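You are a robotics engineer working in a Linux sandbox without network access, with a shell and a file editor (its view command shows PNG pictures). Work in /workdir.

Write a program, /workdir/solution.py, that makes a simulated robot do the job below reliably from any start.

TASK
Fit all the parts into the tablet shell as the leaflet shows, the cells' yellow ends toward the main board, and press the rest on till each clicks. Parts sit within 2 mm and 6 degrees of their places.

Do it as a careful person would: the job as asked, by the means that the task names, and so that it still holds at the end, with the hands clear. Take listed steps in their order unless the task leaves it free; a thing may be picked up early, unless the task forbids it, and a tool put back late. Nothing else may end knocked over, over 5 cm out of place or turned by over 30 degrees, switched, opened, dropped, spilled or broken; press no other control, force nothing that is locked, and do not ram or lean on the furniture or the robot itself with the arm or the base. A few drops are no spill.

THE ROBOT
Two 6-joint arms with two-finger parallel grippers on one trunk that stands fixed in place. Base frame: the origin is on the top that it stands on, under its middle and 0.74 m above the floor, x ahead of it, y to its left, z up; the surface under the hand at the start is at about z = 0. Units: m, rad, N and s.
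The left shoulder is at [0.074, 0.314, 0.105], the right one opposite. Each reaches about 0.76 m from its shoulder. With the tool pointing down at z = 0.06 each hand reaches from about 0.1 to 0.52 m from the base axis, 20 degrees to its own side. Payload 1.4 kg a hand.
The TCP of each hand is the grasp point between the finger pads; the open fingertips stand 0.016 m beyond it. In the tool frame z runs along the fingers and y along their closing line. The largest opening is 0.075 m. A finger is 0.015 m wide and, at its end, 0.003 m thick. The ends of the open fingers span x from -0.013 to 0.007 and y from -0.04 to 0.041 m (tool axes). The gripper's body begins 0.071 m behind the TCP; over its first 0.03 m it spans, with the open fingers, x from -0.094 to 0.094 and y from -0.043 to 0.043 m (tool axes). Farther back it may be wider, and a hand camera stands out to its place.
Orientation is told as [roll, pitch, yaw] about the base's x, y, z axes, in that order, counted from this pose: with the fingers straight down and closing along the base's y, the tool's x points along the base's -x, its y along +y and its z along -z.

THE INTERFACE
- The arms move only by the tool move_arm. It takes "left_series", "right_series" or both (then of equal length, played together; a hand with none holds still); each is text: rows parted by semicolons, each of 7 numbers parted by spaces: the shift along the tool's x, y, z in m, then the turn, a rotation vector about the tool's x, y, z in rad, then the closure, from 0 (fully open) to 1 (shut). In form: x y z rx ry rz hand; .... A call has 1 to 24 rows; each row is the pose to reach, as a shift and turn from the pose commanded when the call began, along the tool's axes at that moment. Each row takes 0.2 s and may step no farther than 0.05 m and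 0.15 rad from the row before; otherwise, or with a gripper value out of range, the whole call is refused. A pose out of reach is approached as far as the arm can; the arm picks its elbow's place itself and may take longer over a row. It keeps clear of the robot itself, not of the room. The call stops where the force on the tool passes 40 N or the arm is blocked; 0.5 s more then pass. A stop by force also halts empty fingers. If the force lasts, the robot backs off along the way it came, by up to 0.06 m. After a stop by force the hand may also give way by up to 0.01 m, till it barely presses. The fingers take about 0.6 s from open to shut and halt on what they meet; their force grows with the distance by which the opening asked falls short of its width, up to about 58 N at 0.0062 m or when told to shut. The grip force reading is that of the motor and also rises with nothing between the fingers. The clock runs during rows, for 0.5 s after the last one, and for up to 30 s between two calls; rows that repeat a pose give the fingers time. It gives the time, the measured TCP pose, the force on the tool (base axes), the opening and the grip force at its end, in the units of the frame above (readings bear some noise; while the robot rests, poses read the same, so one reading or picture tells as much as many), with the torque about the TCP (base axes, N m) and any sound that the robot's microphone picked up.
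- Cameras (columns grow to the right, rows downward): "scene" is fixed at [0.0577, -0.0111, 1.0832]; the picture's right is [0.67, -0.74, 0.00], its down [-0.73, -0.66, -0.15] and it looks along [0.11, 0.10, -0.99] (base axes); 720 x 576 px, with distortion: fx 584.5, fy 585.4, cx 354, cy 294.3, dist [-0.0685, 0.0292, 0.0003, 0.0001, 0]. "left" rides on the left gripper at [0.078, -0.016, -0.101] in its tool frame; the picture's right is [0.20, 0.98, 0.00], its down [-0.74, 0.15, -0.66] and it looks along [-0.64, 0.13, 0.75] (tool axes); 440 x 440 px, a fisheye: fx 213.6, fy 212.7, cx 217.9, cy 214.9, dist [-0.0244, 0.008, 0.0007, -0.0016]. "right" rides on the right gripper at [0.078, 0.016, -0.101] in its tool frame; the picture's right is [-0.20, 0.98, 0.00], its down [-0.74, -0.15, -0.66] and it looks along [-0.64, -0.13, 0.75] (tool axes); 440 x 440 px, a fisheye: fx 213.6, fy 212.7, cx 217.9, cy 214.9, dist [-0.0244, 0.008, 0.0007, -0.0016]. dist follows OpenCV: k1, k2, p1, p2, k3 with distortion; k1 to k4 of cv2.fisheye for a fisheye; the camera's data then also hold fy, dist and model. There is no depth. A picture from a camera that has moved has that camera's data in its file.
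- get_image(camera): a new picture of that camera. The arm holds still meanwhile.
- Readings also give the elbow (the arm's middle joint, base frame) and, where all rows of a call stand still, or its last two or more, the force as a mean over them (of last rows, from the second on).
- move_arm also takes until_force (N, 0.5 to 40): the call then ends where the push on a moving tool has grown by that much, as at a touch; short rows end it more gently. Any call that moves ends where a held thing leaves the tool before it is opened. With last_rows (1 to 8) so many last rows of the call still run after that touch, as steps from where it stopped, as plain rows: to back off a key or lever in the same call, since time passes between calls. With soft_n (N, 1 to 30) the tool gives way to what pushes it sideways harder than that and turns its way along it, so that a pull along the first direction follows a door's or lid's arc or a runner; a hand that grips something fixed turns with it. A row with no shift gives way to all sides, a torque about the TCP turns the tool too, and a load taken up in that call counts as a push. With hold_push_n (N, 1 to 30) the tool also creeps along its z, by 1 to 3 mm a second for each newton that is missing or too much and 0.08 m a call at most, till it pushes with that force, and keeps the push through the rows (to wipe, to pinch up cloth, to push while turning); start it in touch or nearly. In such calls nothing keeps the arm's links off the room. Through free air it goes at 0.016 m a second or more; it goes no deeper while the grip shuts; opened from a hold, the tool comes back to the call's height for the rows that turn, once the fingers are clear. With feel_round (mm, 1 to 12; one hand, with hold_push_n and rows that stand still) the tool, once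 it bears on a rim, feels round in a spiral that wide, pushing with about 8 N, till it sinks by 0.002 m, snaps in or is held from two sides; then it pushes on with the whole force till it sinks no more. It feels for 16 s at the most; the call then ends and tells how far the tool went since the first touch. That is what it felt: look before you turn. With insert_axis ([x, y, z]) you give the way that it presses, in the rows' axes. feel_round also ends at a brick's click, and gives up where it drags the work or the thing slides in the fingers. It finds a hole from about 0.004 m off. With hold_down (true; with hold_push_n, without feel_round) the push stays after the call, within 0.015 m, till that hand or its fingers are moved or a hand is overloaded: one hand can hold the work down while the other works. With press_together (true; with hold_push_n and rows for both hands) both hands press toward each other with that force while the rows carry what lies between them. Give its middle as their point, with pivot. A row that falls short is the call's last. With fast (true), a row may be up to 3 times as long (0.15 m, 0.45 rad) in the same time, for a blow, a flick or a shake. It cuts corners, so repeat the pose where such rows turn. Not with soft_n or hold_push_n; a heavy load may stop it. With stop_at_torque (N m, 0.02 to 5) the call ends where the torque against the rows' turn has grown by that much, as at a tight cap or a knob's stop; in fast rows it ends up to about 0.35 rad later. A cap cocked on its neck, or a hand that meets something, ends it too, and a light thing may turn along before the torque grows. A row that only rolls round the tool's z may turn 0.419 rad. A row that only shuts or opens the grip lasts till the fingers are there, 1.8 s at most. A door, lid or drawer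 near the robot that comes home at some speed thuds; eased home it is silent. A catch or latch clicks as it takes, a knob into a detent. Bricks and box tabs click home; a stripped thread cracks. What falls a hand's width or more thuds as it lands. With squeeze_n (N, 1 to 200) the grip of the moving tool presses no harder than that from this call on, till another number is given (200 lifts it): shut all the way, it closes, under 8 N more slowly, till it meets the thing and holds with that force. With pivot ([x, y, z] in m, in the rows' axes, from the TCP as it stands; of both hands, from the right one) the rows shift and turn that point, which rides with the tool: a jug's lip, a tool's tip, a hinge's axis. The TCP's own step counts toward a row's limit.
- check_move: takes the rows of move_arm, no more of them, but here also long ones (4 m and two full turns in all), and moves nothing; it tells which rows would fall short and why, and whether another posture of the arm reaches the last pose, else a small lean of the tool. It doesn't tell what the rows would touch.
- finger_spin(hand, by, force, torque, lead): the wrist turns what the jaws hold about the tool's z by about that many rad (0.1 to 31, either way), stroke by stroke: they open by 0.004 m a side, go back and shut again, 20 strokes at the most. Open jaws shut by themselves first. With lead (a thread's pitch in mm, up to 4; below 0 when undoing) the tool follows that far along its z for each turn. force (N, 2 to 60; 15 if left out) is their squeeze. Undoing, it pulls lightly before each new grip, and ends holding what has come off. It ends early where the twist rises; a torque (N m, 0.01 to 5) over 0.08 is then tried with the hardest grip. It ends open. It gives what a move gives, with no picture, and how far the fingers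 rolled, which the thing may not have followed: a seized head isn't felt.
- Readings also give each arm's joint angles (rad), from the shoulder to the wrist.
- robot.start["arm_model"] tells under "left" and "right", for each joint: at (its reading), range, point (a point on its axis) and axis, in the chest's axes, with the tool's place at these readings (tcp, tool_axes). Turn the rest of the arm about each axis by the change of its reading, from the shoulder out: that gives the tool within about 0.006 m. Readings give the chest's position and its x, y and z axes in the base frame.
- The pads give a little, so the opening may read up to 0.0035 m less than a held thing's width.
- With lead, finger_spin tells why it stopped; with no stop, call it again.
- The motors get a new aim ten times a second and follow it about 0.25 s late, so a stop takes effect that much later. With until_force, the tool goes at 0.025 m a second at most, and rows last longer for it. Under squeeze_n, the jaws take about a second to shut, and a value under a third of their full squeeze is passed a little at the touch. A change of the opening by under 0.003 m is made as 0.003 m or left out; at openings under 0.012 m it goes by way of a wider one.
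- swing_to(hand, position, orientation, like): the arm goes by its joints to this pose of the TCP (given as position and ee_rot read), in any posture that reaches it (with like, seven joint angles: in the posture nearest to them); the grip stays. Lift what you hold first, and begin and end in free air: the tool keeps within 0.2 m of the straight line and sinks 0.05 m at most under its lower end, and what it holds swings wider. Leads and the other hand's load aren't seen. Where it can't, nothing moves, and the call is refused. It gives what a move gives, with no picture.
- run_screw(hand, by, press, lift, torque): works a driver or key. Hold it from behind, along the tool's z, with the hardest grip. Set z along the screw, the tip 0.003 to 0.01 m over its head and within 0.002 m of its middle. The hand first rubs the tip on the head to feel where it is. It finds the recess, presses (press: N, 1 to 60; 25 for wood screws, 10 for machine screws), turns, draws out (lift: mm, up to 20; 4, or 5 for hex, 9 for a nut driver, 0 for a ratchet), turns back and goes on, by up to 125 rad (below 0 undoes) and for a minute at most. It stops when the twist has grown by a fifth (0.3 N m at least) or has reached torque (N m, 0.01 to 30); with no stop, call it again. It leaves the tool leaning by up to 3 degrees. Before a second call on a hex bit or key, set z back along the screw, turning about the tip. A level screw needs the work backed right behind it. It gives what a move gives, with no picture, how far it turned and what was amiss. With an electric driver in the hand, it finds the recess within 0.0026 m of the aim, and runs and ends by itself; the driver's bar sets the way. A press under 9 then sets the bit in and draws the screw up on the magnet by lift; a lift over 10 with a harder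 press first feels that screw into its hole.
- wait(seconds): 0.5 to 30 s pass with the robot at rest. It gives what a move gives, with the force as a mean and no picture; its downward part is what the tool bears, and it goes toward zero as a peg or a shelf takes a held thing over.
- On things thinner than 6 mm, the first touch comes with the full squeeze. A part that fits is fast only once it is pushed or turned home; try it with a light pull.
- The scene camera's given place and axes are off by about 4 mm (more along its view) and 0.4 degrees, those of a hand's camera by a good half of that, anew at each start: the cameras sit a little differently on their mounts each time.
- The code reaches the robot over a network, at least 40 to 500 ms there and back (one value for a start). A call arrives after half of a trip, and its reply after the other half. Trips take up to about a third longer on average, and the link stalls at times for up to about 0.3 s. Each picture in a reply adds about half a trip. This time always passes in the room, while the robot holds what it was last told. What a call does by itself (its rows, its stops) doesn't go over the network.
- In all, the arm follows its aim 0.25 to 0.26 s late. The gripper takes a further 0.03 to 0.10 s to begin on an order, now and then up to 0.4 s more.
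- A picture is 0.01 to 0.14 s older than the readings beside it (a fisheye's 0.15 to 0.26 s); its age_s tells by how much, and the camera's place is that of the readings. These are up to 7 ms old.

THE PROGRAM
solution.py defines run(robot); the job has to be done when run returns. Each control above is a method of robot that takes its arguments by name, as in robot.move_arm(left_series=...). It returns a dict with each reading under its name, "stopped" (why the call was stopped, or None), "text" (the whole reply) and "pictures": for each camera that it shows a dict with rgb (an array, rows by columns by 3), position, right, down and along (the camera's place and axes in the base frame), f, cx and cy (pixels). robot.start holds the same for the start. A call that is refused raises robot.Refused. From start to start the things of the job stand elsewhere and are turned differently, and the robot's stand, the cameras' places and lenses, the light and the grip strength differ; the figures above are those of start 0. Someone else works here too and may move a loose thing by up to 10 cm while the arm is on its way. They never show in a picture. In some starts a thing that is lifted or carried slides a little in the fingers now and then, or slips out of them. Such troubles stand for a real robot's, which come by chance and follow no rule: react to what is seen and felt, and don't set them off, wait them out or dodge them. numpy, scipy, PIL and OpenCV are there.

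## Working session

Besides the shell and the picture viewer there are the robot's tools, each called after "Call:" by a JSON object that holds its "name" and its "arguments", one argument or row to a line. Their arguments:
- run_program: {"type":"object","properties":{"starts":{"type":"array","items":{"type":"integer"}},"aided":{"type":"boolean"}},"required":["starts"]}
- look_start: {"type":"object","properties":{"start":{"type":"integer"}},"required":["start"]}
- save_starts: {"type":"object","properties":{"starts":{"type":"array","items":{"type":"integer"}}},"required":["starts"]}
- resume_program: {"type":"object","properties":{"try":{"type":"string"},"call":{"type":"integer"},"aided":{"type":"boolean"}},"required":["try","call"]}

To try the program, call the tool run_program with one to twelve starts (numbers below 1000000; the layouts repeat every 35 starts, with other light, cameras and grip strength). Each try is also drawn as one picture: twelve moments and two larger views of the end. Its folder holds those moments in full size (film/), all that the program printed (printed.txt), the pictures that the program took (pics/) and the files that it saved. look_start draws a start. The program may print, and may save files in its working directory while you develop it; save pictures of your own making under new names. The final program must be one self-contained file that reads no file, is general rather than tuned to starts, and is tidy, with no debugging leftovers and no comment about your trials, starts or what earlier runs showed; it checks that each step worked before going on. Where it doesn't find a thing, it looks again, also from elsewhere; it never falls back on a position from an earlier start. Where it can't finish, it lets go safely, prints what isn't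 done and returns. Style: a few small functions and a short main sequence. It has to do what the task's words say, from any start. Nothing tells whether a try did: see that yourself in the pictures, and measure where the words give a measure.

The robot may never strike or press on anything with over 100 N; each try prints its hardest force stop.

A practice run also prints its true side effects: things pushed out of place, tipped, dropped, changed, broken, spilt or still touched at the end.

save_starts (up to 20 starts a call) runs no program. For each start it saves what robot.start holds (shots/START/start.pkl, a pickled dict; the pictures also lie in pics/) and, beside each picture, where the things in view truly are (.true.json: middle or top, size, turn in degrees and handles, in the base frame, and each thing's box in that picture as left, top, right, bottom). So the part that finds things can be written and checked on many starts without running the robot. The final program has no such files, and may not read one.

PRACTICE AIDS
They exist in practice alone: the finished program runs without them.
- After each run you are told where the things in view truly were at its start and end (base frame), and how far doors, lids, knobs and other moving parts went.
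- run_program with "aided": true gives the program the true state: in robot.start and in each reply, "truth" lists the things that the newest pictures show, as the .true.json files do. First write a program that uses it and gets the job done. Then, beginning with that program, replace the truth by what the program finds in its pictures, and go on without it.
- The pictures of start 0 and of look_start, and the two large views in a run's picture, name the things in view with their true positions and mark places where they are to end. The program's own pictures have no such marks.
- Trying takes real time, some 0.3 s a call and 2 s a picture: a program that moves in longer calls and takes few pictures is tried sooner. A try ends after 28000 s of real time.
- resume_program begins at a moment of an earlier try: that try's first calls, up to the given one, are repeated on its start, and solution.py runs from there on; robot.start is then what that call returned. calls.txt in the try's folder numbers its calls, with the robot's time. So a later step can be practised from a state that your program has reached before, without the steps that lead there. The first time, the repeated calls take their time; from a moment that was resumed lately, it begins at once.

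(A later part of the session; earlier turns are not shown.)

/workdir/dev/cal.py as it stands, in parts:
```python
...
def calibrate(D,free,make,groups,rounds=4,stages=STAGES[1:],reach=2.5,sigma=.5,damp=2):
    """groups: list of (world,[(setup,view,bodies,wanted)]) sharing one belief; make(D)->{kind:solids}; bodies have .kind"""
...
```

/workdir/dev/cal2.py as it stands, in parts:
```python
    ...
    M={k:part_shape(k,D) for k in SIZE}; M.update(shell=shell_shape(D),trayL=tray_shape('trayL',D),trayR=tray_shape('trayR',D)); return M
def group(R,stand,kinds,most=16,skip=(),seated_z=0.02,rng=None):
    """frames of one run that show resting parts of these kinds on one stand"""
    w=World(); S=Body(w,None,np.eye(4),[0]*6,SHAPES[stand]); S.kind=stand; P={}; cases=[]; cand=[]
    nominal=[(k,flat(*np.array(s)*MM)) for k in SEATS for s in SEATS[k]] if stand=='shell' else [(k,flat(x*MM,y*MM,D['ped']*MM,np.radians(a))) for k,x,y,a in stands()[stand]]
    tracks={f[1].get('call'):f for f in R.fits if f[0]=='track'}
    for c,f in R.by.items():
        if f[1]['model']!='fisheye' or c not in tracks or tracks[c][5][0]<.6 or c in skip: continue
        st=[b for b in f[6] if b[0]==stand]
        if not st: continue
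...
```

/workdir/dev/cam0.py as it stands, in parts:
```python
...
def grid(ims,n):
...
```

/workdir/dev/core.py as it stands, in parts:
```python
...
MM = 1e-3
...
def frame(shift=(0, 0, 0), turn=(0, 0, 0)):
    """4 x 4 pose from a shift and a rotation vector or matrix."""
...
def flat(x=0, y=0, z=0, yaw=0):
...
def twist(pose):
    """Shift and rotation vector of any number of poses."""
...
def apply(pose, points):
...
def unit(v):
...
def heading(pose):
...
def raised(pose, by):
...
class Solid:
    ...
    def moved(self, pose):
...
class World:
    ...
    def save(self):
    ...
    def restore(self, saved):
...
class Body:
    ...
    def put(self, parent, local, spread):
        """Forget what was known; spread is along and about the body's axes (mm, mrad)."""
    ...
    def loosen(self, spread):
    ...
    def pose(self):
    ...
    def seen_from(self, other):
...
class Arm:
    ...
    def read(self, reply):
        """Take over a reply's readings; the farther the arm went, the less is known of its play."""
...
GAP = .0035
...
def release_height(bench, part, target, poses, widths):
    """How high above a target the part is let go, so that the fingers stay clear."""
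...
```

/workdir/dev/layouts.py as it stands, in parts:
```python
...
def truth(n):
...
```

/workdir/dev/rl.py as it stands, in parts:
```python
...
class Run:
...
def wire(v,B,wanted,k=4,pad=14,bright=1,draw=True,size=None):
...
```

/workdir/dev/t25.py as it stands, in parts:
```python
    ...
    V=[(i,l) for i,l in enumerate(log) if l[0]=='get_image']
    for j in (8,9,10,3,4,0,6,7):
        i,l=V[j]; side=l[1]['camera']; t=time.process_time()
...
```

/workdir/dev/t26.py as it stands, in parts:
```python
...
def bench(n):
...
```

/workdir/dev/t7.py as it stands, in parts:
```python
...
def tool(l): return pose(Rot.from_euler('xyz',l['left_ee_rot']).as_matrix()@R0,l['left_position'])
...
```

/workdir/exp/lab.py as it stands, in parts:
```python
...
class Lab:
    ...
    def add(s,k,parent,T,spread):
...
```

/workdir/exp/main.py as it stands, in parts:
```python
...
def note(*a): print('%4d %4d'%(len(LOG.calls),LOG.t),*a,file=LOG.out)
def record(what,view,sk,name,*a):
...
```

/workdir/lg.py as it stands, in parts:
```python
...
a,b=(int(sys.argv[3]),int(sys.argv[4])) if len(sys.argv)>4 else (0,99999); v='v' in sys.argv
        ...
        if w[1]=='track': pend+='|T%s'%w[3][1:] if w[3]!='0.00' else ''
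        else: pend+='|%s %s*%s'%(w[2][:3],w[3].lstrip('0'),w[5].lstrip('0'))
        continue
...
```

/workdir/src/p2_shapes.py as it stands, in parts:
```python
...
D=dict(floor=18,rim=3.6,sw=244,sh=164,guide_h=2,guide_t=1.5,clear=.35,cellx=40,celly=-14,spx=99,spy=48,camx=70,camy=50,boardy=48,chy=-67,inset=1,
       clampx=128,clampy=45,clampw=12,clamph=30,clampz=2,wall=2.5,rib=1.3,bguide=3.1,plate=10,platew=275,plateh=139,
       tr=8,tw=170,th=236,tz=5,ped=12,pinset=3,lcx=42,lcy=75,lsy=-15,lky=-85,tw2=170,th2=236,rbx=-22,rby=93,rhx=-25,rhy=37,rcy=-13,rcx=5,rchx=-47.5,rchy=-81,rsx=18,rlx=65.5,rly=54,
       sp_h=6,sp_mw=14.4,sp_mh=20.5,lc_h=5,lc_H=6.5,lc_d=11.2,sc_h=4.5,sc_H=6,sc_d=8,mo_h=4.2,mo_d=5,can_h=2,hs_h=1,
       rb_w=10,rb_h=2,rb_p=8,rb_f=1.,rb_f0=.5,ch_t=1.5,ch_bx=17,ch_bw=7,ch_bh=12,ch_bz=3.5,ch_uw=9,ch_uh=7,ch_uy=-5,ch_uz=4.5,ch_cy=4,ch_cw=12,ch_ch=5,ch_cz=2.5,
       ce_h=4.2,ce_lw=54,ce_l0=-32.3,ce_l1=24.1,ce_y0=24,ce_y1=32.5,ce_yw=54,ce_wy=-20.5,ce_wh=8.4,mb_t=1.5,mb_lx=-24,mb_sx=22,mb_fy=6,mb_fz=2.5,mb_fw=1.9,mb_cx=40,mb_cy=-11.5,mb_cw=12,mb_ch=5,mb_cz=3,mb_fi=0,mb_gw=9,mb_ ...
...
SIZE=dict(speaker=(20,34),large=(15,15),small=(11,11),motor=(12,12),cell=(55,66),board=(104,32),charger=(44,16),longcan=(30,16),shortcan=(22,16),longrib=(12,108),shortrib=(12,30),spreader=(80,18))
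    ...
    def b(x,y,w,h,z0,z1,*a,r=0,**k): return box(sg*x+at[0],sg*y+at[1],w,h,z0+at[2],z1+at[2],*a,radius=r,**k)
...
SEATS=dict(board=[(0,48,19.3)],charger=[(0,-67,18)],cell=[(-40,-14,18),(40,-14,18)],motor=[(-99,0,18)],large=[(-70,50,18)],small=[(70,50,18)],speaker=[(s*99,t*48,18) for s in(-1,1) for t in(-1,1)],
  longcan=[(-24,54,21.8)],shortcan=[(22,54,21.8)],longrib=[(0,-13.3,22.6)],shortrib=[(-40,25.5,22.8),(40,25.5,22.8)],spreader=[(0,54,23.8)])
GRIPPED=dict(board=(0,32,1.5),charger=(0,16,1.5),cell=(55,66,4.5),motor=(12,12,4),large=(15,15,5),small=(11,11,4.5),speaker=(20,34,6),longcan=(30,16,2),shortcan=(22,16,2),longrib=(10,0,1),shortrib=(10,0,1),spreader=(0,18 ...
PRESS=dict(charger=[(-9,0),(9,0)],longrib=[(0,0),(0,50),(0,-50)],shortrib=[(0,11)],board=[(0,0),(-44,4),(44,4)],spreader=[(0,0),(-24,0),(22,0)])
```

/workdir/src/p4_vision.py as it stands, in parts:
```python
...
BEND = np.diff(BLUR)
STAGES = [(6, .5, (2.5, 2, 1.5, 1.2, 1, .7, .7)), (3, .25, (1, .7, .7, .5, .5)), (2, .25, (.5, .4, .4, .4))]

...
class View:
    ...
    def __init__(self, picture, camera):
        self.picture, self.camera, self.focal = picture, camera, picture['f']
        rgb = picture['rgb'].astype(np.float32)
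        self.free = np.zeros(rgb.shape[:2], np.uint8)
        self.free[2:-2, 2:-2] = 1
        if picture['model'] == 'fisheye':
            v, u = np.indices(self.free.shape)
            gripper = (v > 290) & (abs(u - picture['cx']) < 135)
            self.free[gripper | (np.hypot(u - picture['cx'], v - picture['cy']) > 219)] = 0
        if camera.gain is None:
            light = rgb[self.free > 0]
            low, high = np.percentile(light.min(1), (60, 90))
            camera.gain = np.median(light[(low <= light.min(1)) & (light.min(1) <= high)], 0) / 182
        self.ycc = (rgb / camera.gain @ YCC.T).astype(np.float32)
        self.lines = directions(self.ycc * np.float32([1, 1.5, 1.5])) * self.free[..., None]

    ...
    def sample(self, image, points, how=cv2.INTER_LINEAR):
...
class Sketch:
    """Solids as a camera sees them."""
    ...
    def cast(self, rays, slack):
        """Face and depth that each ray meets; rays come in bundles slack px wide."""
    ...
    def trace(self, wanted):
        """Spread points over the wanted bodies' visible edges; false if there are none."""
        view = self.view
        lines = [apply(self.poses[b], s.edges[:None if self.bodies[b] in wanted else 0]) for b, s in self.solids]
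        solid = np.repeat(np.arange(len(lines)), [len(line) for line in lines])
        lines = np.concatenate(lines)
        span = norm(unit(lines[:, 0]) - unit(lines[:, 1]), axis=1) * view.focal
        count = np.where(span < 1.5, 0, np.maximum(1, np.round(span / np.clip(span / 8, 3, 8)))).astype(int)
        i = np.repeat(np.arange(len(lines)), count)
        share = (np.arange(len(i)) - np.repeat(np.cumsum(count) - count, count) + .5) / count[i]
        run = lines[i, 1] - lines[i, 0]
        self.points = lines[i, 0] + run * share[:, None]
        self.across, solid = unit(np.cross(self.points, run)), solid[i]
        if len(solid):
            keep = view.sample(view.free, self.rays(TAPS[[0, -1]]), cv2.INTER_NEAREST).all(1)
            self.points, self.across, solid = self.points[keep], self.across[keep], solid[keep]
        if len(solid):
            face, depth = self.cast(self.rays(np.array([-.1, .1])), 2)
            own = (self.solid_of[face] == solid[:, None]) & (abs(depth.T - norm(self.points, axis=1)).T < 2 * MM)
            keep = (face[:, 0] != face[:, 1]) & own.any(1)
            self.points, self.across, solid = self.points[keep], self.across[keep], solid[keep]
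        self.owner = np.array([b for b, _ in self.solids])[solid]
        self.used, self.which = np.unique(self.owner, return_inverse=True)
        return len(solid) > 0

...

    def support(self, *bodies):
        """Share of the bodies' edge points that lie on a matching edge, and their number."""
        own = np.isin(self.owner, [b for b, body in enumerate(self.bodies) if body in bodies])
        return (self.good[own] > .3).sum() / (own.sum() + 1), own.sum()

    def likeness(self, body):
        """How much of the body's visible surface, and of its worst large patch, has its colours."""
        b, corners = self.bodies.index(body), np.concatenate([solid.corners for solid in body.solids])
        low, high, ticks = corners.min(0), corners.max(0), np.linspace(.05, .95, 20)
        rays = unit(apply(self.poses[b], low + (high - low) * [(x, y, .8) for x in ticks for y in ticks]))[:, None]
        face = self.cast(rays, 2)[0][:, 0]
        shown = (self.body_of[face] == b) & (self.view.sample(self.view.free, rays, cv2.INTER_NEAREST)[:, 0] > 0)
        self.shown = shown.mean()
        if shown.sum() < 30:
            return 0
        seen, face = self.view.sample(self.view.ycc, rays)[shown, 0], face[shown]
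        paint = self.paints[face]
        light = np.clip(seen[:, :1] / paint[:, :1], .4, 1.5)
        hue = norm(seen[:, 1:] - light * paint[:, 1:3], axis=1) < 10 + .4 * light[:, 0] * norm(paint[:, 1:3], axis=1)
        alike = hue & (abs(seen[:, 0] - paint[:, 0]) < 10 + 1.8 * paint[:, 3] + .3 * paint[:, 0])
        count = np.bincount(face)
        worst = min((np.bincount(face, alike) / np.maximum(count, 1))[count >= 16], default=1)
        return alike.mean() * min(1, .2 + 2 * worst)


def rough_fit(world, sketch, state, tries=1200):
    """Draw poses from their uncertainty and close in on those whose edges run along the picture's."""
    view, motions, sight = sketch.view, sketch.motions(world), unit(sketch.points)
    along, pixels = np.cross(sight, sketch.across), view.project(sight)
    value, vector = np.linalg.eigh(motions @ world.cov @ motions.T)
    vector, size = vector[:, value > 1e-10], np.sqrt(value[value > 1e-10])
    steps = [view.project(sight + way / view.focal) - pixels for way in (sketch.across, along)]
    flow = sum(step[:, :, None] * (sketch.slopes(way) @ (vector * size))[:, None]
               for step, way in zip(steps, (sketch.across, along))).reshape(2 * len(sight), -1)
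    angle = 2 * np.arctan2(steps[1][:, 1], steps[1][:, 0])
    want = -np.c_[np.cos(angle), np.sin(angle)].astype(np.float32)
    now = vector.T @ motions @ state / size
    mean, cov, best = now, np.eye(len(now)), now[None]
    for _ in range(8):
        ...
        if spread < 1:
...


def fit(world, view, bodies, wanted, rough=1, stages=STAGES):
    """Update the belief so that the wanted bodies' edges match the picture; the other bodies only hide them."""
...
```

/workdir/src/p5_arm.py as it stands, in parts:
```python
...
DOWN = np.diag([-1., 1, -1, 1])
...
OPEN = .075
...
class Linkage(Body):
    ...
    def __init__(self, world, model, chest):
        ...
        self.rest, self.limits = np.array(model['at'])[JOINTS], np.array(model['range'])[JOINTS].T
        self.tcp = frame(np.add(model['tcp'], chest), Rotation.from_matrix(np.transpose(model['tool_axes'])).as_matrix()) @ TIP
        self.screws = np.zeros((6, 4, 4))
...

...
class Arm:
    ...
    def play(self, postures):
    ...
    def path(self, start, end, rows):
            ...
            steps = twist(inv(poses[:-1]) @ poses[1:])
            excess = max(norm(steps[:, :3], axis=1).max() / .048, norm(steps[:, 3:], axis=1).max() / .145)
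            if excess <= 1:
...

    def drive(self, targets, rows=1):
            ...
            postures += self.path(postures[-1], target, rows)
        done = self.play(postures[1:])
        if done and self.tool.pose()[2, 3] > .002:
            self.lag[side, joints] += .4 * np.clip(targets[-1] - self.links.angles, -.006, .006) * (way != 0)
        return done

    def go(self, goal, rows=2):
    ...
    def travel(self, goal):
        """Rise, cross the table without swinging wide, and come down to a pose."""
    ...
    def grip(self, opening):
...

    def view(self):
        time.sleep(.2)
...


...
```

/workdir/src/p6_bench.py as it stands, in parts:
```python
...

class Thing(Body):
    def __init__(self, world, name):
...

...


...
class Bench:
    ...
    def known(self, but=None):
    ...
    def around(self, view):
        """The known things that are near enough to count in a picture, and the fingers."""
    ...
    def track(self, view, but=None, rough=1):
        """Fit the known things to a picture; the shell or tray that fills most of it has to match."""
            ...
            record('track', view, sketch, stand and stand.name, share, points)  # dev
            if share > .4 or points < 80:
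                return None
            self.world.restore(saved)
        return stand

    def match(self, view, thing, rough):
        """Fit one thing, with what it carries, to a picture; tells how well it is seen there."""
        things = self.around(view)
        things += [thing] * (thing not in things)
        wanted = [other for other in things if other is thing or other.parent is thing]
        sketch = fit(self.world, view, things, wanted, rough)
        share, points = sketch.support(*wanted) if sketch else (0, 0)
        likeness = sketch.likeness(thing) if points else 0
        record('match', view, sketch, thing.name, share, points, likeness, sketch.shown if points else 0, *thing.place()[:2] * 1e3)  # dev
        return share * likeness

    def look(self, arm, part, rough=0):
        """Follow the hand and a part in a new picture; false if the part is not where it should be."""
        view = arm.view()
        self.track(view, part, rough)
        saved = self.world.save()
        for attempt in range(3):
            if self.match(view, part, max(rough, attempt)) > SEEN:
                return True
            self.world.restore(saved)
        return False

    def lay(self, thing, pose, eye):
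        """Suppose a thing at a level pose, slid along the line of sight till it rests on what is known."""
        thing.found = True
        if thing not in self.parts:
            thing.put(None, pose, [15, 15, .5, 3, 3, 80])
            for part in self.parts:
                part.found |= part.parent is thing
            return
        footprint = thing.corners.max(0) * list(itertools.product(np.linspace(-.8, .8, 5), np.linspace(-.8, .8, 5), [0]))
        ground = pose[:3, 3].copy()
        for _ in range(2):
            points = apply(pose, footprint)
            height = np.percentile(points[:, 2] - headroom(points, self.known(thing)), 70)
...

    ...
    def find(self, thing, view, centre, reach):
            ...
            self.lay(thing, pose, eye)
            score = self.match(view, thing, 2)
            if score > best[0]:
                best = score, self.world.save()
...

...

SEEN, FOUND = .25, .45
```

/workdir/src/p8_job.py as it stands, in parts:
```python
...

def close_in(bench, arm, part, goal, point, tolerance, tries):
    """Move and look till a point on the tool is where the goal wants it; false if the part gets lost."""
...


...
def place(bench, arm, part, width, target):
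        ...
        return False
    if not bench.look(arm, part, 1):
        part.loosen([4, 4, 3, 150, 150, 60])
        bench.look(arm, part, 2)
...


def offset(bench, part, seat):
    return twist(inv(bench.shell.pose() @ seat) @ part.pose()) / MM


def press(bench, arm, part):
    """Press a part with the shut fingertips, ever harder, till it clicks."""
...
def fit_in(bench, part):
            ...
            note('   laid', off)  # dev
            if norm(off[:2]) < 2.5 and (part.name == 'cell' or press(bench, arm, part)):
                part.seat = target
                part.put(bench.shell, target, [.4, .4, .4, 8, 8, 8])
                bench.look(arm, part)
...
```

View /workdir/v/a.png

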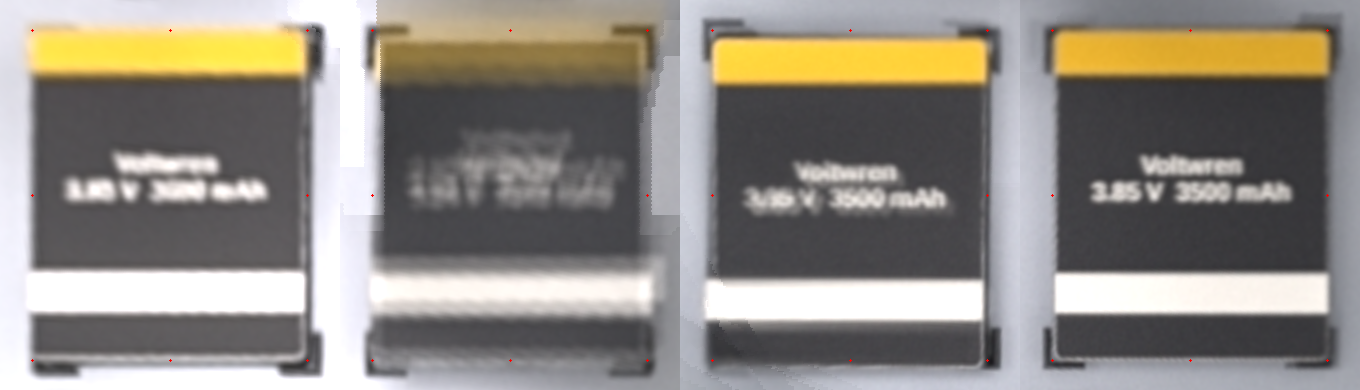

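```bash
cd /workdir/dev; sed -i 's/def group(R,stand,kinds,most=16,skip=(),seated_z=0.02,rng=None):/def group(R,stand,kinds,most=16,skip=(),seated_z=0.02,bad=()):/; s/if m and min(m)\[0\]<(.0016 if n==.cell. else .0025): ok/if m and min(m)[0]<.0025 and (n,round(nominal[min(m)[1]][1][0,3]*1e3)) not in bad: ok/' cal2.py
cat > t30.py <<'E'
from cal2 import *
Rs=[Run(13,s) for s in (43,36)]
G=[group(Rs[0],'shell',['cell','charger','board'],14,bad=[('cell',40)]),group(Rs[1],'shell',['cell','large','motor','charger'],30,skip=range(236,246),bad=[('cell',-40)])]
G+=[group(R,t,list(SIZE),10) for R in Rs for t in('trayL','trayR')]
print([len(g[1]) for g in G]); G=[g for g in G if g[1]]
free='ce_h ce_lw ce_l0 ce_y0 ce_y1 ce_yw ce_wy ce_wh lc_h lc_H lc_d sc_h sc_H sc_d mo_h mo_d ch_t ch_bx ch_bw ch_bh ch_bz ch_uw ch_uh ch_uy ch_uz ch_cy ch_cw ch_ch ch_cz mb_t mb_cy mb_cz mb_cw mb_ch mb_fz mb_fw mb_fy mb_gw mb_gh sp_h can_h tr tz'.split()
old=dict(D); calibrate(D,free,make,G,3)
ims=[]
for g,names in ((G[1],('cell','large','motor','charger')),(G[2],('large','small')),(G[4],('large','small'))):
    for n in names:
        c=[(norm(b.pose()[:3,3]-v.camera.pose()[:3,3]),i,b) for i,(v,B,W) in enumerate(g[1]) for b in W if b.kind==n]
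        if c: _,i,b=min(c,key=lambda c:c[0]); v,B,W=g[1][i]; ims.append(wire(v,B,[b],size=320,pad=8,bright=1.3))
save('a',grid(ims,4))
E
time python3 t30.py
```

```text
[14, 30, 4, 2, 10, 6]
support 0.89 step 1.5
support 0.905 step 0.978
support 0.907 step 0.39
ce_h=4.86~0.03 ce_lw=53.98~0.05 ce_l0=-32.22~0.04 ce_y0=23.92~0.04 ce_y1=32.41~0.05 ce_yw=53.57~0.09 ce_wy=-19.48~0.03 ce_wh=8.26~0.04 lc_h=6.08~0.06 lc_H=7.56~0.07 lc_d=11.21~0.05 sc_h=5.05~0.16 sc_H=6.64~0.19 sc_d=7.85~0.18 mo_h=4.56~0.06 mo_d=4.99~0.14 ch_t=1.98~0.04 ch_bx=17.85~0.02 ch_bw=6.12~0.04 ch_bh=11.29~0.05 ch_bz=4.40~0.04 ch_uw=8.95~0.05 ch_uh=6.73~0.05 ch_uy=-4.54~0.03 ch_uz=4.91~0.06 ch_cy=3.95~0.02 ch_cw=11.88~0.06 ch_ch=5.10~0.04 ch_cz=4.99~0.04 mb_t=1.37~0.04 mb_cy=-11.58~0.02 mb_cz=3.77~0.03 mb_cw=11.79~0.07 mb_ch=5.31~0.03 mb_fz=2.78~0.03 mb_fw=2.19~0.01 mb_fy=5.89~0.03 mb_gw=9.19~0.06 mb_gh=2.06~0.03 sp_h=5.51~0.06 can_h=2.15~0.10 tr=6.39~0.19 tz=5.20~0.04Traceback (most recent call last):
  File "/workdir/dev/t30.py", line 12, in <module>
    if c: _,i,b=min(c,key=lambda c:c[0]); v,B,W=g[1][i]; ims.append(wire(v,B,[b],size=320,pad=8,bright=1.3))
                                                                    ~~~~^^^^^^^^^^^^^^^^^^^^^^^^^^^^^^^^^^^
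  File "/workdir/dev/rl.py", line 21, in wire
    sk=Sketch(v,B); sk.trace(wanted); sk.compare(2,.25); sk.pull(np.zeros(len(sk.points)),.5)
                                      ~~~~~~~~~~^^^^^^^
  File "/workdir/dev/core.py", line 397, in compare
    seen = sum(view.sample(view.ycc, rays + side * along, cv2.INTER_CUBIC) for side in (-.8, .8)) / 2
           ~~~^^^^^^^^^^^^^^^^^^^^^^^^^^^^^^^^^^^^^^^^^^^^^^^^^^^^^^^^^^^^^^^^^^^^^^^^^^^^^^^^^^^
  File "/workdir/dev/core.py", line 397, in <genexpr>
    seen = sum(view.sample(view.ycc, rays + side * along, cv2.INTER_CUBIC) for side in (-.8, .8)) / 2
               ~~~~~~~~~~~^^^^^^^^^^^^^^^^^^^^^^^^^^^^^^^^^^^^^^^^^^^^^^^^
  File "/workdir/dev/core.py", line 295, in sample
    return cv2.remap(image, self.project(points), None, how)
           ~~~~~~~~~^^^^^^^^^^^^^^^^^^^^^^^^^^^^^^^^^^^^^^^^
cv2.error: OpenCV(4.12.0) /io/opencv/modules/imgproc/src/imgwarp.cpp:1703: error: (-215:Assertion failed) !_map1.empty() in function 'remap'


real	0m27.117s
user	0m48.956s
sys	0m0.916s
```

View /workdir/v/a.png

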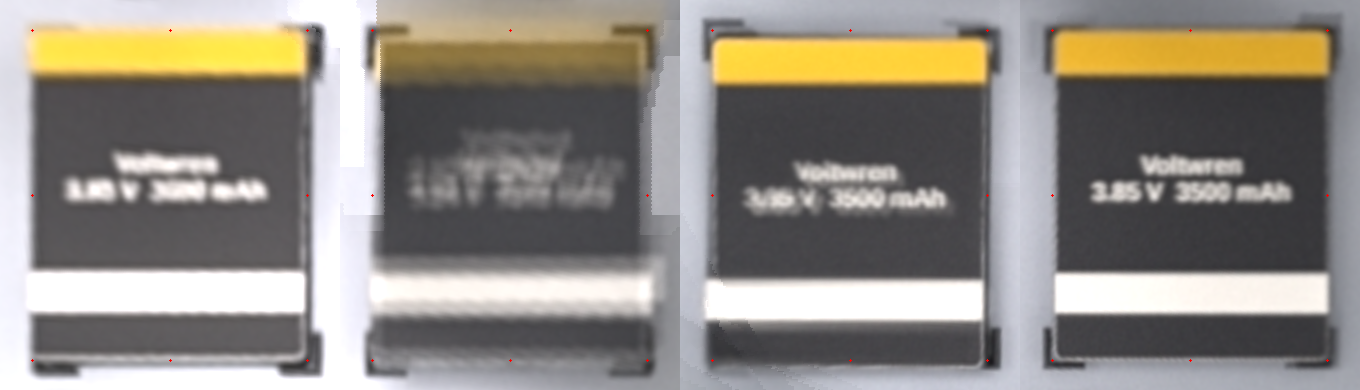

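```bash
cd /workdir/dev; rm -f ../v/a.png; python3 - <<'E'
from layouts import *
S={}
for n in range(0,35,3):
    for (k,_),t in truth(n).items(): S.setdefault(k,set()).add(tuple(t['size']))
print({k:list(v)[:2] for k,v in S.items()})
E
cat > setd.py <<'E'
import re,sys
def setd(D,keys):
    s=open('/workdir/src/p2_shapes.py').read()
    for k in keys:
        s,n=re.subn(r'(?<![\w.])%s=-?[\d.]+'%k,'%s=%g'%(k,round(D[k],2)),s,1); assert n==1,k
    open('/workdir/src/p2_shapes.py','w').write(s)
E
sed -i 's/^old=dict(D); calibrate(D,free,make,G,3)/calibrate(D,free,make,G,5); from setd import setd; setd(D,free)/; s/c=\[(norm(b.pose()\[:3,3\]-v.camera.pose()\[:3,3\]),i,b) for i,(v,B,W) in enumerate(g\[1\]) for b in W if b.kind==n\]/c=[(norm(b.pose()[:3,3]-v.camera.pose()[:3,3]),i,b) for i,(v,B,W) in enumerate(g[1]) for b in W if b.kind==n and (sk:=Sketch(v,B)).trace([b]) and len(sk.points)>25]/' t30.py; python3 t30.py && ls ../v/a.png
```

```text
{'cell': [(0.055, 0.066, 0.005)], 'board': [(0.104, 0.032, 0.003)], 'shortrib': [(0.012, 0.03, 0.002)], 'speaker': [(0.02, 0.034, 0.006)], 'large': [(0.015, 0.015, 0.006)], 'small': [(0.011, 0.011, 0.006)], 'motor': [(0.012, 0.012, 0.004)], 'charger': [(0.044, 0.016, 0.005)], 'longrib': [(0.012, 0.108, 0.002)], 'longcan': [(0.03, 0.016, 0.002)], 'shortcan': [(0.022, 0.016, 0.002)], 'spreader': [(0.08, 0.018, 0.001)]}
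[14, 30, 4, 2, 10, 6]
support 0.89 step 1.5
support 0.905 step 0.978
support 0.907 step 0.39
support 0.908 step 0.382
support 0.907 step 0.373
ce_h=4.87~0.03 ce_lw=53.97~0.05 ce_l0=-32.20~0.04 ce_y0=23.92~0.04 ce_y1=32.40~0.05 ce_yw=53.54~0.09 ce_wy=-19.48~0.03 ce_wh=8.26~0.04 lc_h=6.08~0.06 lc_H=7.59~0.07 lc_d=11.21~0.05 sc_h=5.04~0.16 sc_H=6.66~0.19 sc_d=7.83~0.18 mo_h=4.55~0.06 mo_d=4.99~0.14 ch_t=1.84~0.04 ch_bx=17.93~0.02 ch_bw=6.22~0.03 ch_bh=11.20~0.04 ch_bz=4.42~0.04 ch_uw=8.97~0.05 ch_uh=6.79~0.05 ch_uy=-4.50~0.03 ch_uz=4.79~0.06 ch_cy=3.97~0.02 ch_cw=11.78~0.06 ch_ch=5.10~0.04 ch_cz=5.00~0.04 mb_t=1.35~0.04 mb_cy=-11.58~0.02 mb_cz=3.78~0.03 mb_cw=11.77~0.07 mb_ch=5.49~0.04 mb_fz=2.79~0.03 mb_fw=2.20~0.01 mb_fy=5.90~0.03 mb_gw=9.24~0.06 mb_gh=2.08~0.03 sp_h=5.52~0.06 can_h=2.16~0.10 tr=6.36~0.19 tz=5.21~0.04
../v/a.png
```

View /workdir/v/a.png

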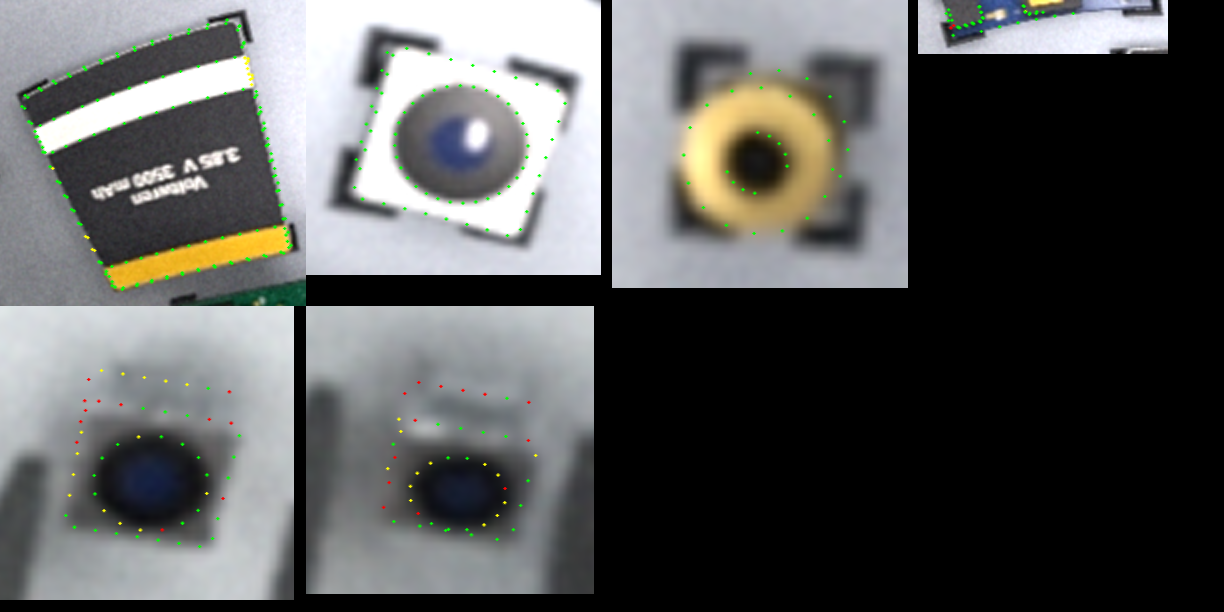

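```bash
cd /workdir && python3 - <<'E'
def sub(p,a,b,n=1):
    s=open(p).read(); assert a in s,(p,a); open(p,'w').write(s.replace(a,b,n))
def between(p,a,b,new):
    s=open(p).read(); i=s.index(a); j=s.index(b,i); open(p,'w').write(s[:i]+new+s[j:])
V='src/p4_vision.py'; A='src/p5_arm.py'; B='src/p6_bench.py'; J='src/p8_job.py'
between(V,"    def likeness(self, body):","def rough_fit",'''    def likeness(self, body):
        """How much of the body's visible surface, and of its worst large patch, has its colours."""
        view, b = self.view, self.bodies.index(body)
        corners, ticks = np.concatenate([solid.corners for solid in body.solids]), np.linspace(.05, .95, 20)
        grid = corners.min(0) + np.ptp(corners, axis=0) * [(x, y, .8) for x in ticks for y in ticks]
        rays = unit(apply(self.poses[b], grid))[:, None] + CROSS / view.focal
        face = self.cast(rays, 3)[0]
        shown = (self.body_of[face] == b).all(1) & view.sample(view.free, rays, cv2.INTER_NEAREST).all(1)
        if shown.sum() < 20:
            return 0
        seen, face = view.sample(view.ycc, rays)[shown, 2], face[shown]
        paint, blend = self.paints[face].mean(1), self.paints[face].std(1)
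        light = np.clip(seen[:, :1] / paint[:, :1], .4, 1.5)
        hue = norm(seen[:, 1:] - light * paint[:, 1:3], axis=1) - norm(blend[:, 1:3], axis=1)
        alike = hue < 10 + .4 * light[:, 0] * norm(paint[:, 1:3], axis=1)
        alike &= abs(seen[:, 0] - paint[:, 0]) < 10 + 1.8 * paint[:, 3] + .3 * paint[:, 0] + blend[:, 0]
        count = np.bincount(face[:, 2])
        worst = min((np.bincount(face[:, 2], alike) / np.maximum(count, 1))[count >= 16], default=1)
        return alike.mean() * min(1, .2 + 2 * worst)


''')
sub(V,"STAGES = [","CROSS = np.array([(-1, 0, 0), (0, -1, 0), (0, 0, 0), (0, 1, 0), (1, 0, 0)])\nSTAGES = [")
sub(V,"self.across, solid = unit(np.cross(self.points, run)), solid[i]\n","self.across, self.length, solid = unit(np.cross(self.points, run)), span[i] / count[i], solid[i]\n")
sub(V,"self.points, self.across, solid = self.points[keep], self.across[keep], solid[keep]","self.points, self.across, self.length, solid = (a[keep] for a in (self.points, self.across, self.length, solid))",2)
between(V,"    def support(self, *bodies):","    def likeness",'''    def support(self, *bodies):
        """Share of the bodies' edge points that lie on a matching edge, and their number."""
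        own = np.isin(self.owner, [b for b, body in enumerate(self.bodies) if body in bodies])
        return (self.good[own] > .3).sum() / (own.sum() + 1), own.sum()

    def novelty(self, body, known):
        """Share of a body's matched edges that is left after those that another sketch explains as well."""
        hidden = Sketch(self.view, [body]).cast(known.rays(np.array([-1., 0, 1])), 3)[0].any(1)
        return max(0, 1 - known.length @ (hidden & (known.good > .3)) / (self.length @ (self.good > .3) + 1))

''')
sub(V,"        self.picture, self.camera, self.focal = picture, camera, picture['f']","        self.picture, self.camera, self.focal, self.known = picture, camera, picture['f'], None")
# arm
sub(A,"        self.tcp = frame(","        self.limits[0, 2] = max(self.limits[0, 2], .25)\n        self.tcp = frame(")
sub(A,"            excess = max(norm(steps[:, :3], axis=1).max() / .048, norm(steps[:, 3:], axis=1).max() / .145)","            sizes = np.c_[norm(steps[:, :3], axis=1) / .048, norm(steps[:, 3:], axis=1) / .145, abs(np.diff(postures, axis=0)) / .16]\n            excess = sizes.max()")
sub(A,"        done = self.play(postures[1:])\n","        done = self.play(postures[1:])\n        if done and abs(self.links.angles - self.aim).max() > .035:\n            note('   late', self.links.angles - self.aim)  # dev\n            done = self.play([self.aim] * 3)\n")
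# bench
sub(B,"            if share > .4 or points < 80:\n                return None","            if share > .4 or points < 80:\n                view.known = sketch\n                return None")
between(B,"    def match(self, view, thing, rough):","    def lay(",'''    def match(self, view, thing, rough):
        """Fit one thing, with what it carries, to a picture; tells how well it is seen there."""
        things = self.around(view)
        things += [thing] * (thing not in things)
        wanted = [other for other in things if other is thing or other.parent is thing]
        sketch = fit(self.world, view, things, wanted, rough)
        share, points = sketch.support(*wanted) if sketch else (0, 0)
        likeness = sketch.likeness(thing) if points else 0
        novelty = sketch.novelty(thing, view.known) if points and view.known and thing in self.parts else 1
        record('match', view, sketch, thing.name, share, points, likeness, novelty, *thing.place()[:2] * 1e3)  # dev
        return share * likeness, novelty

    def look(self, arm, part, slack=None, rough=0):
        """Follow the hand and a part in a new picture, and tell how well the part is seen.

        A part that matches clearly better within the slack around its place is taken to have moved."""
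        view = arm.view()
        if self.track(view, part, rough):
            arm.rest()
            view = arm.view()
            stand = self.track(view, part, 2)
            if stand:
                raise Lost(stand)
        before = self.world.save()
        best = self.match(view, part, 0)[0] + .15, self.world.save()
        for _ in range(2 if slack is not None else 0):
            if best[0] < .8:
                self.world.restore(before)
                part.loosen(slack)
                best = max(best, (self.match(view, part, 2)[0], self.world.save()), key=lambda pair: pair[0])
        self.world.restore(best[1])
        return best[0]

''')
sub(B,"            score = self.match(view, thing, 2)\n","            score = np.prod(self.match(view, thing, 2))\n")
sub(B,"class Thing(Body):","class Lost(Exception):\n    pass\n\n\nclass Thing(Body):")
sub(B,"SEEN, FOUND = .25, .45","SEEN, FOUND = .4, .42")
sub(A,"    def view(self):","    def rest(self):\n        self.read(self.robot.wait(seconds=.5))\n\n    def view(self):")
between(J,"def close_in(","def offset(",'''NUDGED, SLID = [3, 3, 1.5, 60, 60, 100], [3, 3, 2, 120, 120, 40]


def close_in(bench, arm, part, goal, point, tolerance, tries):
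    """Move and look till a point on the tool is where the goal wants it; false if the arm is stopped."""
    for attempt in range(tries):
        if not arm.go(goal()):
            return False
        part.loosen([.15, .15, .1, 3, 3, 3])
        seen = bench.look(arm, part, SLID if part.parent is arm.tool else None)
        miss = twist(inv(goal() @ point()) @ arm.tool.pose() @ point()) / MM
        note('   miss', miss, '%.2f' % seen)  # dev
        if (abs(miss) < np.array(tolerance) * (1 + attempt / 10)).all():
            break
    return True


def pick(bench, arm, part, grip, width):
    """Take a part and lift it; false unless it is in the fingers."""
    above = lambda height: lambda: raised(part.pose() @ grip, height)
    arm.grip(min(OPEN, width + 2 * GAP + .001))
    if not (close_in(bench, arm, part, above(.011), lambda: np.eye(4), [1.3, 1.3, 3, 40, 40, 40], 4)
            and close_in(bench, arm, part, above(0), lambda: np.eye(4), [2, 1.5, 1.3, 60, 60, 40], 2)):
        return False
    held = inv(grip)
    held[[0, 2], 3] = part.seen_from(arm.tool)[[0, 2], 3]
    arm.grip(0)
    note('   closed', arm.width, twist(grip @ held)[:3] * 1e3, 'plan z %.1f' % (grip[2, 3] * 1e3), arm.force)  # dev
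    if abs(arm.width - width) < .003 and arm.go(raised(arm.tool.pose(), .035), 4) and arm.width > width - .003:
        part.put(arm.tool, held, [.6, .6, .5, 25, 25, 12])
        return True
    return False


def place(bench, arm, part, width, target):
    """Carry the held part over a pose in the shell's axes and let it drop there; false if it is lost before."""
    shell = bench.shell
    above = lambda height: lambda: raised(shell.pose() @ target @ inv(part.local), height)
    if not arm.travel(above(.03)()) or arm.width < width - .003:
        return False
    seen = bench.look(arm, part, SLID, 1)
    height = release_height(bench, part, shell.pose() @ target, inv(part.local), width)
    note('   in hand', twist(DOWN @ part.local) * 1e3, 'release', height, '%.2f' % seen)  # dev
    close_in(bench, arm, part, above(height + .005), lambda: part.local, [2, 2, 3, 60, 60, 60], 2)
    slack = 3 if not target[2, 3] else .35 if part.name == 'cell' else .5
    close_in(bench, arm, part, above(height), lambda: part.local, [slack, slack, 1.2, 40, 40, slack / part.radius], 12)
    if arm.width < width - .003:
        return False
    pose = part.seen_from(shell)
    note('   drop', offset(bench, part, target))  # dev
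    arm.grip(arm.width + .004)
    part.put(shell, flat(*pose[:2, 3], target[2, 3] + MM, heading(pose)), [1, 1, 1, 25, 25, 25])
    arm.go(raised(arm.tool.pose(), .022))
    return bench.look(arm, part, NUDGED, 1) > SEEN


''')
sub(J,"        if not bench.look(arm, part, 1):\n            return None","        if bench.look(arm, part, [8, 8, 2, 80, 80, 150], 1) < SEEN:\n            return None")
sub(J,"            if norm(off[:2]) < 2.5 and (part.name == 'cell' or press(bench, arm, part)):","            flush = (abs(off) < [.9, .9, 1.2, 20, 20, 25]).all()\n            if flush if part.name == 'cell' else norm(off[:2]) < 2.5 and press(bench, arm, part):")
sub(J,"                part.put(bench.shell, target, [.4, .4, .4, 8, 8, 8])","                part.put(bench.shell, target, [.3, .3, .2, 3, 3, 8])")
sub('src/p2_shapes.py',"longcan=[(-24,54,21.8)],shortcan=[(22,54,21.8)],longrib=[(0,-13.3,22.6)],shortrib=[(-40,25.5,22.8),(40,25.5,22.8)],spreader=[(0,54,23.8)])","longcan=[(-24,54,22)],shortcan=[(22,54,22)],longrib=[(0,-13.3,23)],shortrib=[(-40,25.5,23),(40,25.5,23)],spreader=[(0,54,24)])")
sub('src/p2_shapes.py',"cell=(55,66,4.5)","cell=(55,66,4.8)")
sub('lg.py',"w[3].lstrip('0'),w[5].lstrip('0'))","w[3].lstrip('0'),w[5].lstrip('0'))+('' if w[6]=='1.00' else '*'+w[6].lstrip('0'))")
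E
python3 build.py exp/main.py && cd dev && sed -i 's/for j in (8,9,10,3,4,0,6,7)/for j in (8,9,10,3,4,0,6,7)/' t25.py && python3 t25.py "[37]" | cut -c1-150
```

```text
== 37 [('shell', array([ 312., -160.]), -90), ('trayR', array([ 301.36, -411.9 ]), -87)] [('cell', array([534., 239.,   0.])), ('cell', array([167., -
found shell score 0.94 [ 299.18 -104.35    0.01] -84.54543596376581
found trayR score 0.83 [ 312.22 -405.57   -0.21] -81.95995330133344
found board score 0.60 [ 161.11 -231.78   -0.35] -133.40942178219078
 view ('right', 0, 0)  8.7s
found trayL score 0.81 [235.48 184.46  -0.01] -97.92810122273833
found cell score 0.62 [159.63 -95.96   2.7 ] 65.43671371335795
 view ('right', 0.5, 0)  3.9s
found cell score 0.66 [506.22 248.65   5.46] -19.7848738942986
 view ('right', 0.95, 0)  1.8s
```

Call:
{"name": "run_program", "arguments": {
  "starts": [43,36,48],
  "aided": true
}}

```text
start 43: the program ran to its end; ended at 204 s after 151 calls; force stops 0; side effects: none; picture: runs/014_start43/film.png
truly, at the start (base frame, m): battery cell middle [0.306, 0.221, 0.006], turned -41.0 degrees; battery cell middle [0.098, 0.093, 0.002], turned -120.0 degrees; main board middle [0.297, -0.656, 0.002], turned 53.0 degrees; short ribbon middle [0.235, -0.47, 0.013], turned -90.0 degrees; short ribbon middle [0.235, -0.514, 0.013], turned -90.0 degrees; speaker box middle [0.319, 0.1, 0.015], turned -93.0 degrees; speaker box middle [0.316, 0.056, 0.015], turned -93.0 degrees; speaker box middle [0.314, 0.012, 0.015], turned -93.0 degrees; speaker box middle [0.311, -0.032, 0.015], turned -93.0 degrees; large camera middle [0.245, 0.038, 0.015], turned -93.0 degrees; small camera middle [0.242, -0.012, 0.015], turned -93.0 degrees; vibration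 motor middle [0.248, 0.088, 0.014], turned -93.0 degrees; charging board middle [0.235, -0.404, 0.014], turned 90.0 degrees; long ribbon middle [0.37, -0.517, 0.013], turned -90.0 degrees; long shield can middle [0.303, -0.456, 0.013], turned -90.0 degrees; short shield can middle [0.303, -0.396, 0.013], turned -90.0 degrees
truly, at the end (base frame, m): battery cell middle [0.175, -0.09, 0.002], turned -90.0 degrees; main board middle [0.363, -0.21, 0.021], turned -90.0 degrees; short ribbon middle [0.235, -0.47, 0.013], turned -90.0 degrees; short ribbon middle [0.235, -0.514, 0.013], turned -90.0 degrees; speaker box middle [0.319, 0.1, 0.015], turned -93.0 degrees; speaker box middle [0.316, 0.056, 0.015], turned -93.0 degrees; speaker box middle [0.314, 0.012, 0.015], turned -93.0 degrees; speaker box middle [0.311, -0.032, 0.015], turned -93.0 degrees; large camera middle [0.245, 0.038, 0.015], turned -93.0 degrees; vibration motor middle [0.248, 0.088, 0.014], turned -93.0 degrees; charging board middle [0.248, -0.21, 0.02], turned -90.0 degrees; long ribbon middle [0.37, -0.517, 0.013], turned -90.0 degrees; long shield can middle [0.303, -0.456, 0.013], turned -90.0 degrees; short shield can middle [0.303, -0.396, 0.013], turned -90.0 degrees; copper heat spreader middle [0.353, -0.426, 0.013], turned -90.0 degrees; blue test lead middle [0.294, 0.26, 0.002]

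start 36: the program ran to its end; ended at 549 s after 375 calls; force stops 0; side effects: none; picture: runs/014_start36/film.png
truly, at the start (base frame, m): battery cell middle [0.285, 0.42, 0.006], turned -137.0 degrees; battery cell middle [0.139, -0.042, 0.002], turned 135.0 degrees; main board middle [0.17, -0.222, 0.002], turned -104.0 degrees; short ribbon middle [0.262, -0.29, 0.013], turned -88.0 degrees; short ribbon middle [0.264, -0.334, 0.013], turned -88.0 degrees; speaker box middle [0.32, 0.311, 0.015], turned -90.0 degrees; speaker box middle [0.32, 0.267, 0.015], turned -90.0 degrees; speaker box middle [0.32, 0.223, 0.015], turned -90.0 degrees; speaker box middle [0.32, 0.179, 0.015], turned -90.0 degrees; large camera middle [0.25, 0.245, 0.015], turned -90.0 degrees; small camera middle [0.25, 0.195, 0.015], turned -90.0 degrees; vibration motor middle [0.25, 0.295, 0.014], turned -90.0 degrees; charging board middle [0.259, -0.224, 0.014], turned 92.0 degrees; long ribbon middle [0.399, -0.332, 0.013], turned -88.0 degrees; long shield can middle [0.329, -0.274, 0.013], turned -88.0 degrees; short shield can middle [0.327, -0.214, 0.013], turned -88.0 degrees
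truly, at the end (base frame, m): battery cell middle [0.301, 0.03, 0.02], turned -90.0 degrees; battery cell middle [0.301, -0.05, 0.02], turned -90.0 degrees; main board middle [0.363, -0.01, 0.021], turned -90.0 degrees; short ribbon middle [0.262, -0.29, 0.013], turned -88.0 degrees; short ribbon middle [0.263, -0.334, 0.013], turned -88.0 degrees; speaker box middle [0.32, 0.311, 0.015], turned -90.0 degrees; speaker box middle [0.32, 0.267, 0.015], turned -90.0 degrees; speaker box middle [0.32, 0.223, 0.015], turned -90.0 degrees; speaker box middle [0.32, 0.179, 0.015], turned -90.0 degrees; large camera middle [0.25, 0.245, 0.015], turned -90.0 degrees; small camera middle [0.25, 0.195, 0.015], turned -90.0 degrees; vibration motor middle [0.315, 0.089, 0.021], turned -5.0 degrees; charging board middle [0.248, -0.01, 0.02], turned -90.0 degrees; long ribbon middle [0.398, -0.332, 0.013], turned -88.0 degrees; long shield can middle [0.329, -0.274, 0.013], turned -88.0 degrees; short shield can middle [0.326, -0.214, 0.013], turned -88.0 degrees
Not done: motor does not stay in its seat

start 48: the program ran to its end; ended at 422 s after 327 calls; force stops 0; side effects: none; picture: runs/014_start48/film.png
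truly, at the start (base frame, m): battery cell middle [0.156, 0.091, 0.002], turned 172.0 degrees; battery cell middle [0.169, -0.068, 0.002], turned -164.0 degrees; main board middle [0.415, -0.561, 0.01], turned -77.0 degrees; short ribbon middle [0.216, -0.534, 0.013], turned -72.0 degrees; short ribbon middle [0.229, -0.576, 0.013], turned -72.0 degrees; speaker box middle [0.339, 0.115, 0.015], turned -90.0 degrees; speaker box middle [0.339, 0.071, 0.015], turned -90.0 degrees; speaker box middle [0.338, 0.027, 0.015], turned -90.0 degrees; speaker box middle [0.338, -0.017, 0.015], turned -90.0 degrees; large camera middle [0.269, 0.05, 0.015], turned -90.0 degrees; small camera middle [0.268, 0.0, 0.015], turned -90.0 degrees; vibration motor middle [0.269, 0.1, 0.014], turned -90.0 degrees; charging board middle [0.195, -0.471, 0.014], turned 108.0 degrees; long ribbon middle [0.359, -0.538, 0.014], turned -72.0 degrees; long shield can middle [0.276, -0.5, 0.013], turned -72.0 degrees; short shield can middle [0.258, -0.443, 0.013], turned -72.0 degrees
truly, at the end (base frame, m): battery cell middle [0.301, -0.17, 0.02], turned -90.0 degrees; battery cell middle [0.301, -0.25, 0.02], turned -90.0 degrees; main board middle [0.363, -0.21, 0.021], turned -90.0 degrees; short ribbon middle [0.216, -0.534, 0.013], turned -72.0 degrees; short ribbon middle [0.229, -0.576, 0.013], turned -72.0 degrees; speaker box middle [0.339, 0.115, 0.015], turned -90.0 degrees; speaker box middle [0.339, 0.071, 0.015], turned -90.0 degrees; speaker box middle [0.338, 0.027, 0.015], turned -90.0 degrees; speaker box middle [0.338, -0.017, 0.015], turned -90.0 degrees; large camera middle [0.269, 0.05, 0.015], turned -90.0 degrees; small camera middle [0.268, 0.0, 0.015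], turned -90.0 degrees; vibration motor middle [0.315, -0.111, 0.021], turned -89.0 degrees; charging board middle [0.248, -0.21, 0.02], turned -90.0 degrees; long ribbon middle [0.359, -0.538, 0.013], turned -72.0 degrees; long shield can middle [0.276, -0.5, 0.013], turned -72.0 degrees; short shield can middle [0.258, -0.443, 0.013], turned -72.0 degrees
Not done: motor does not stay in its seat
```

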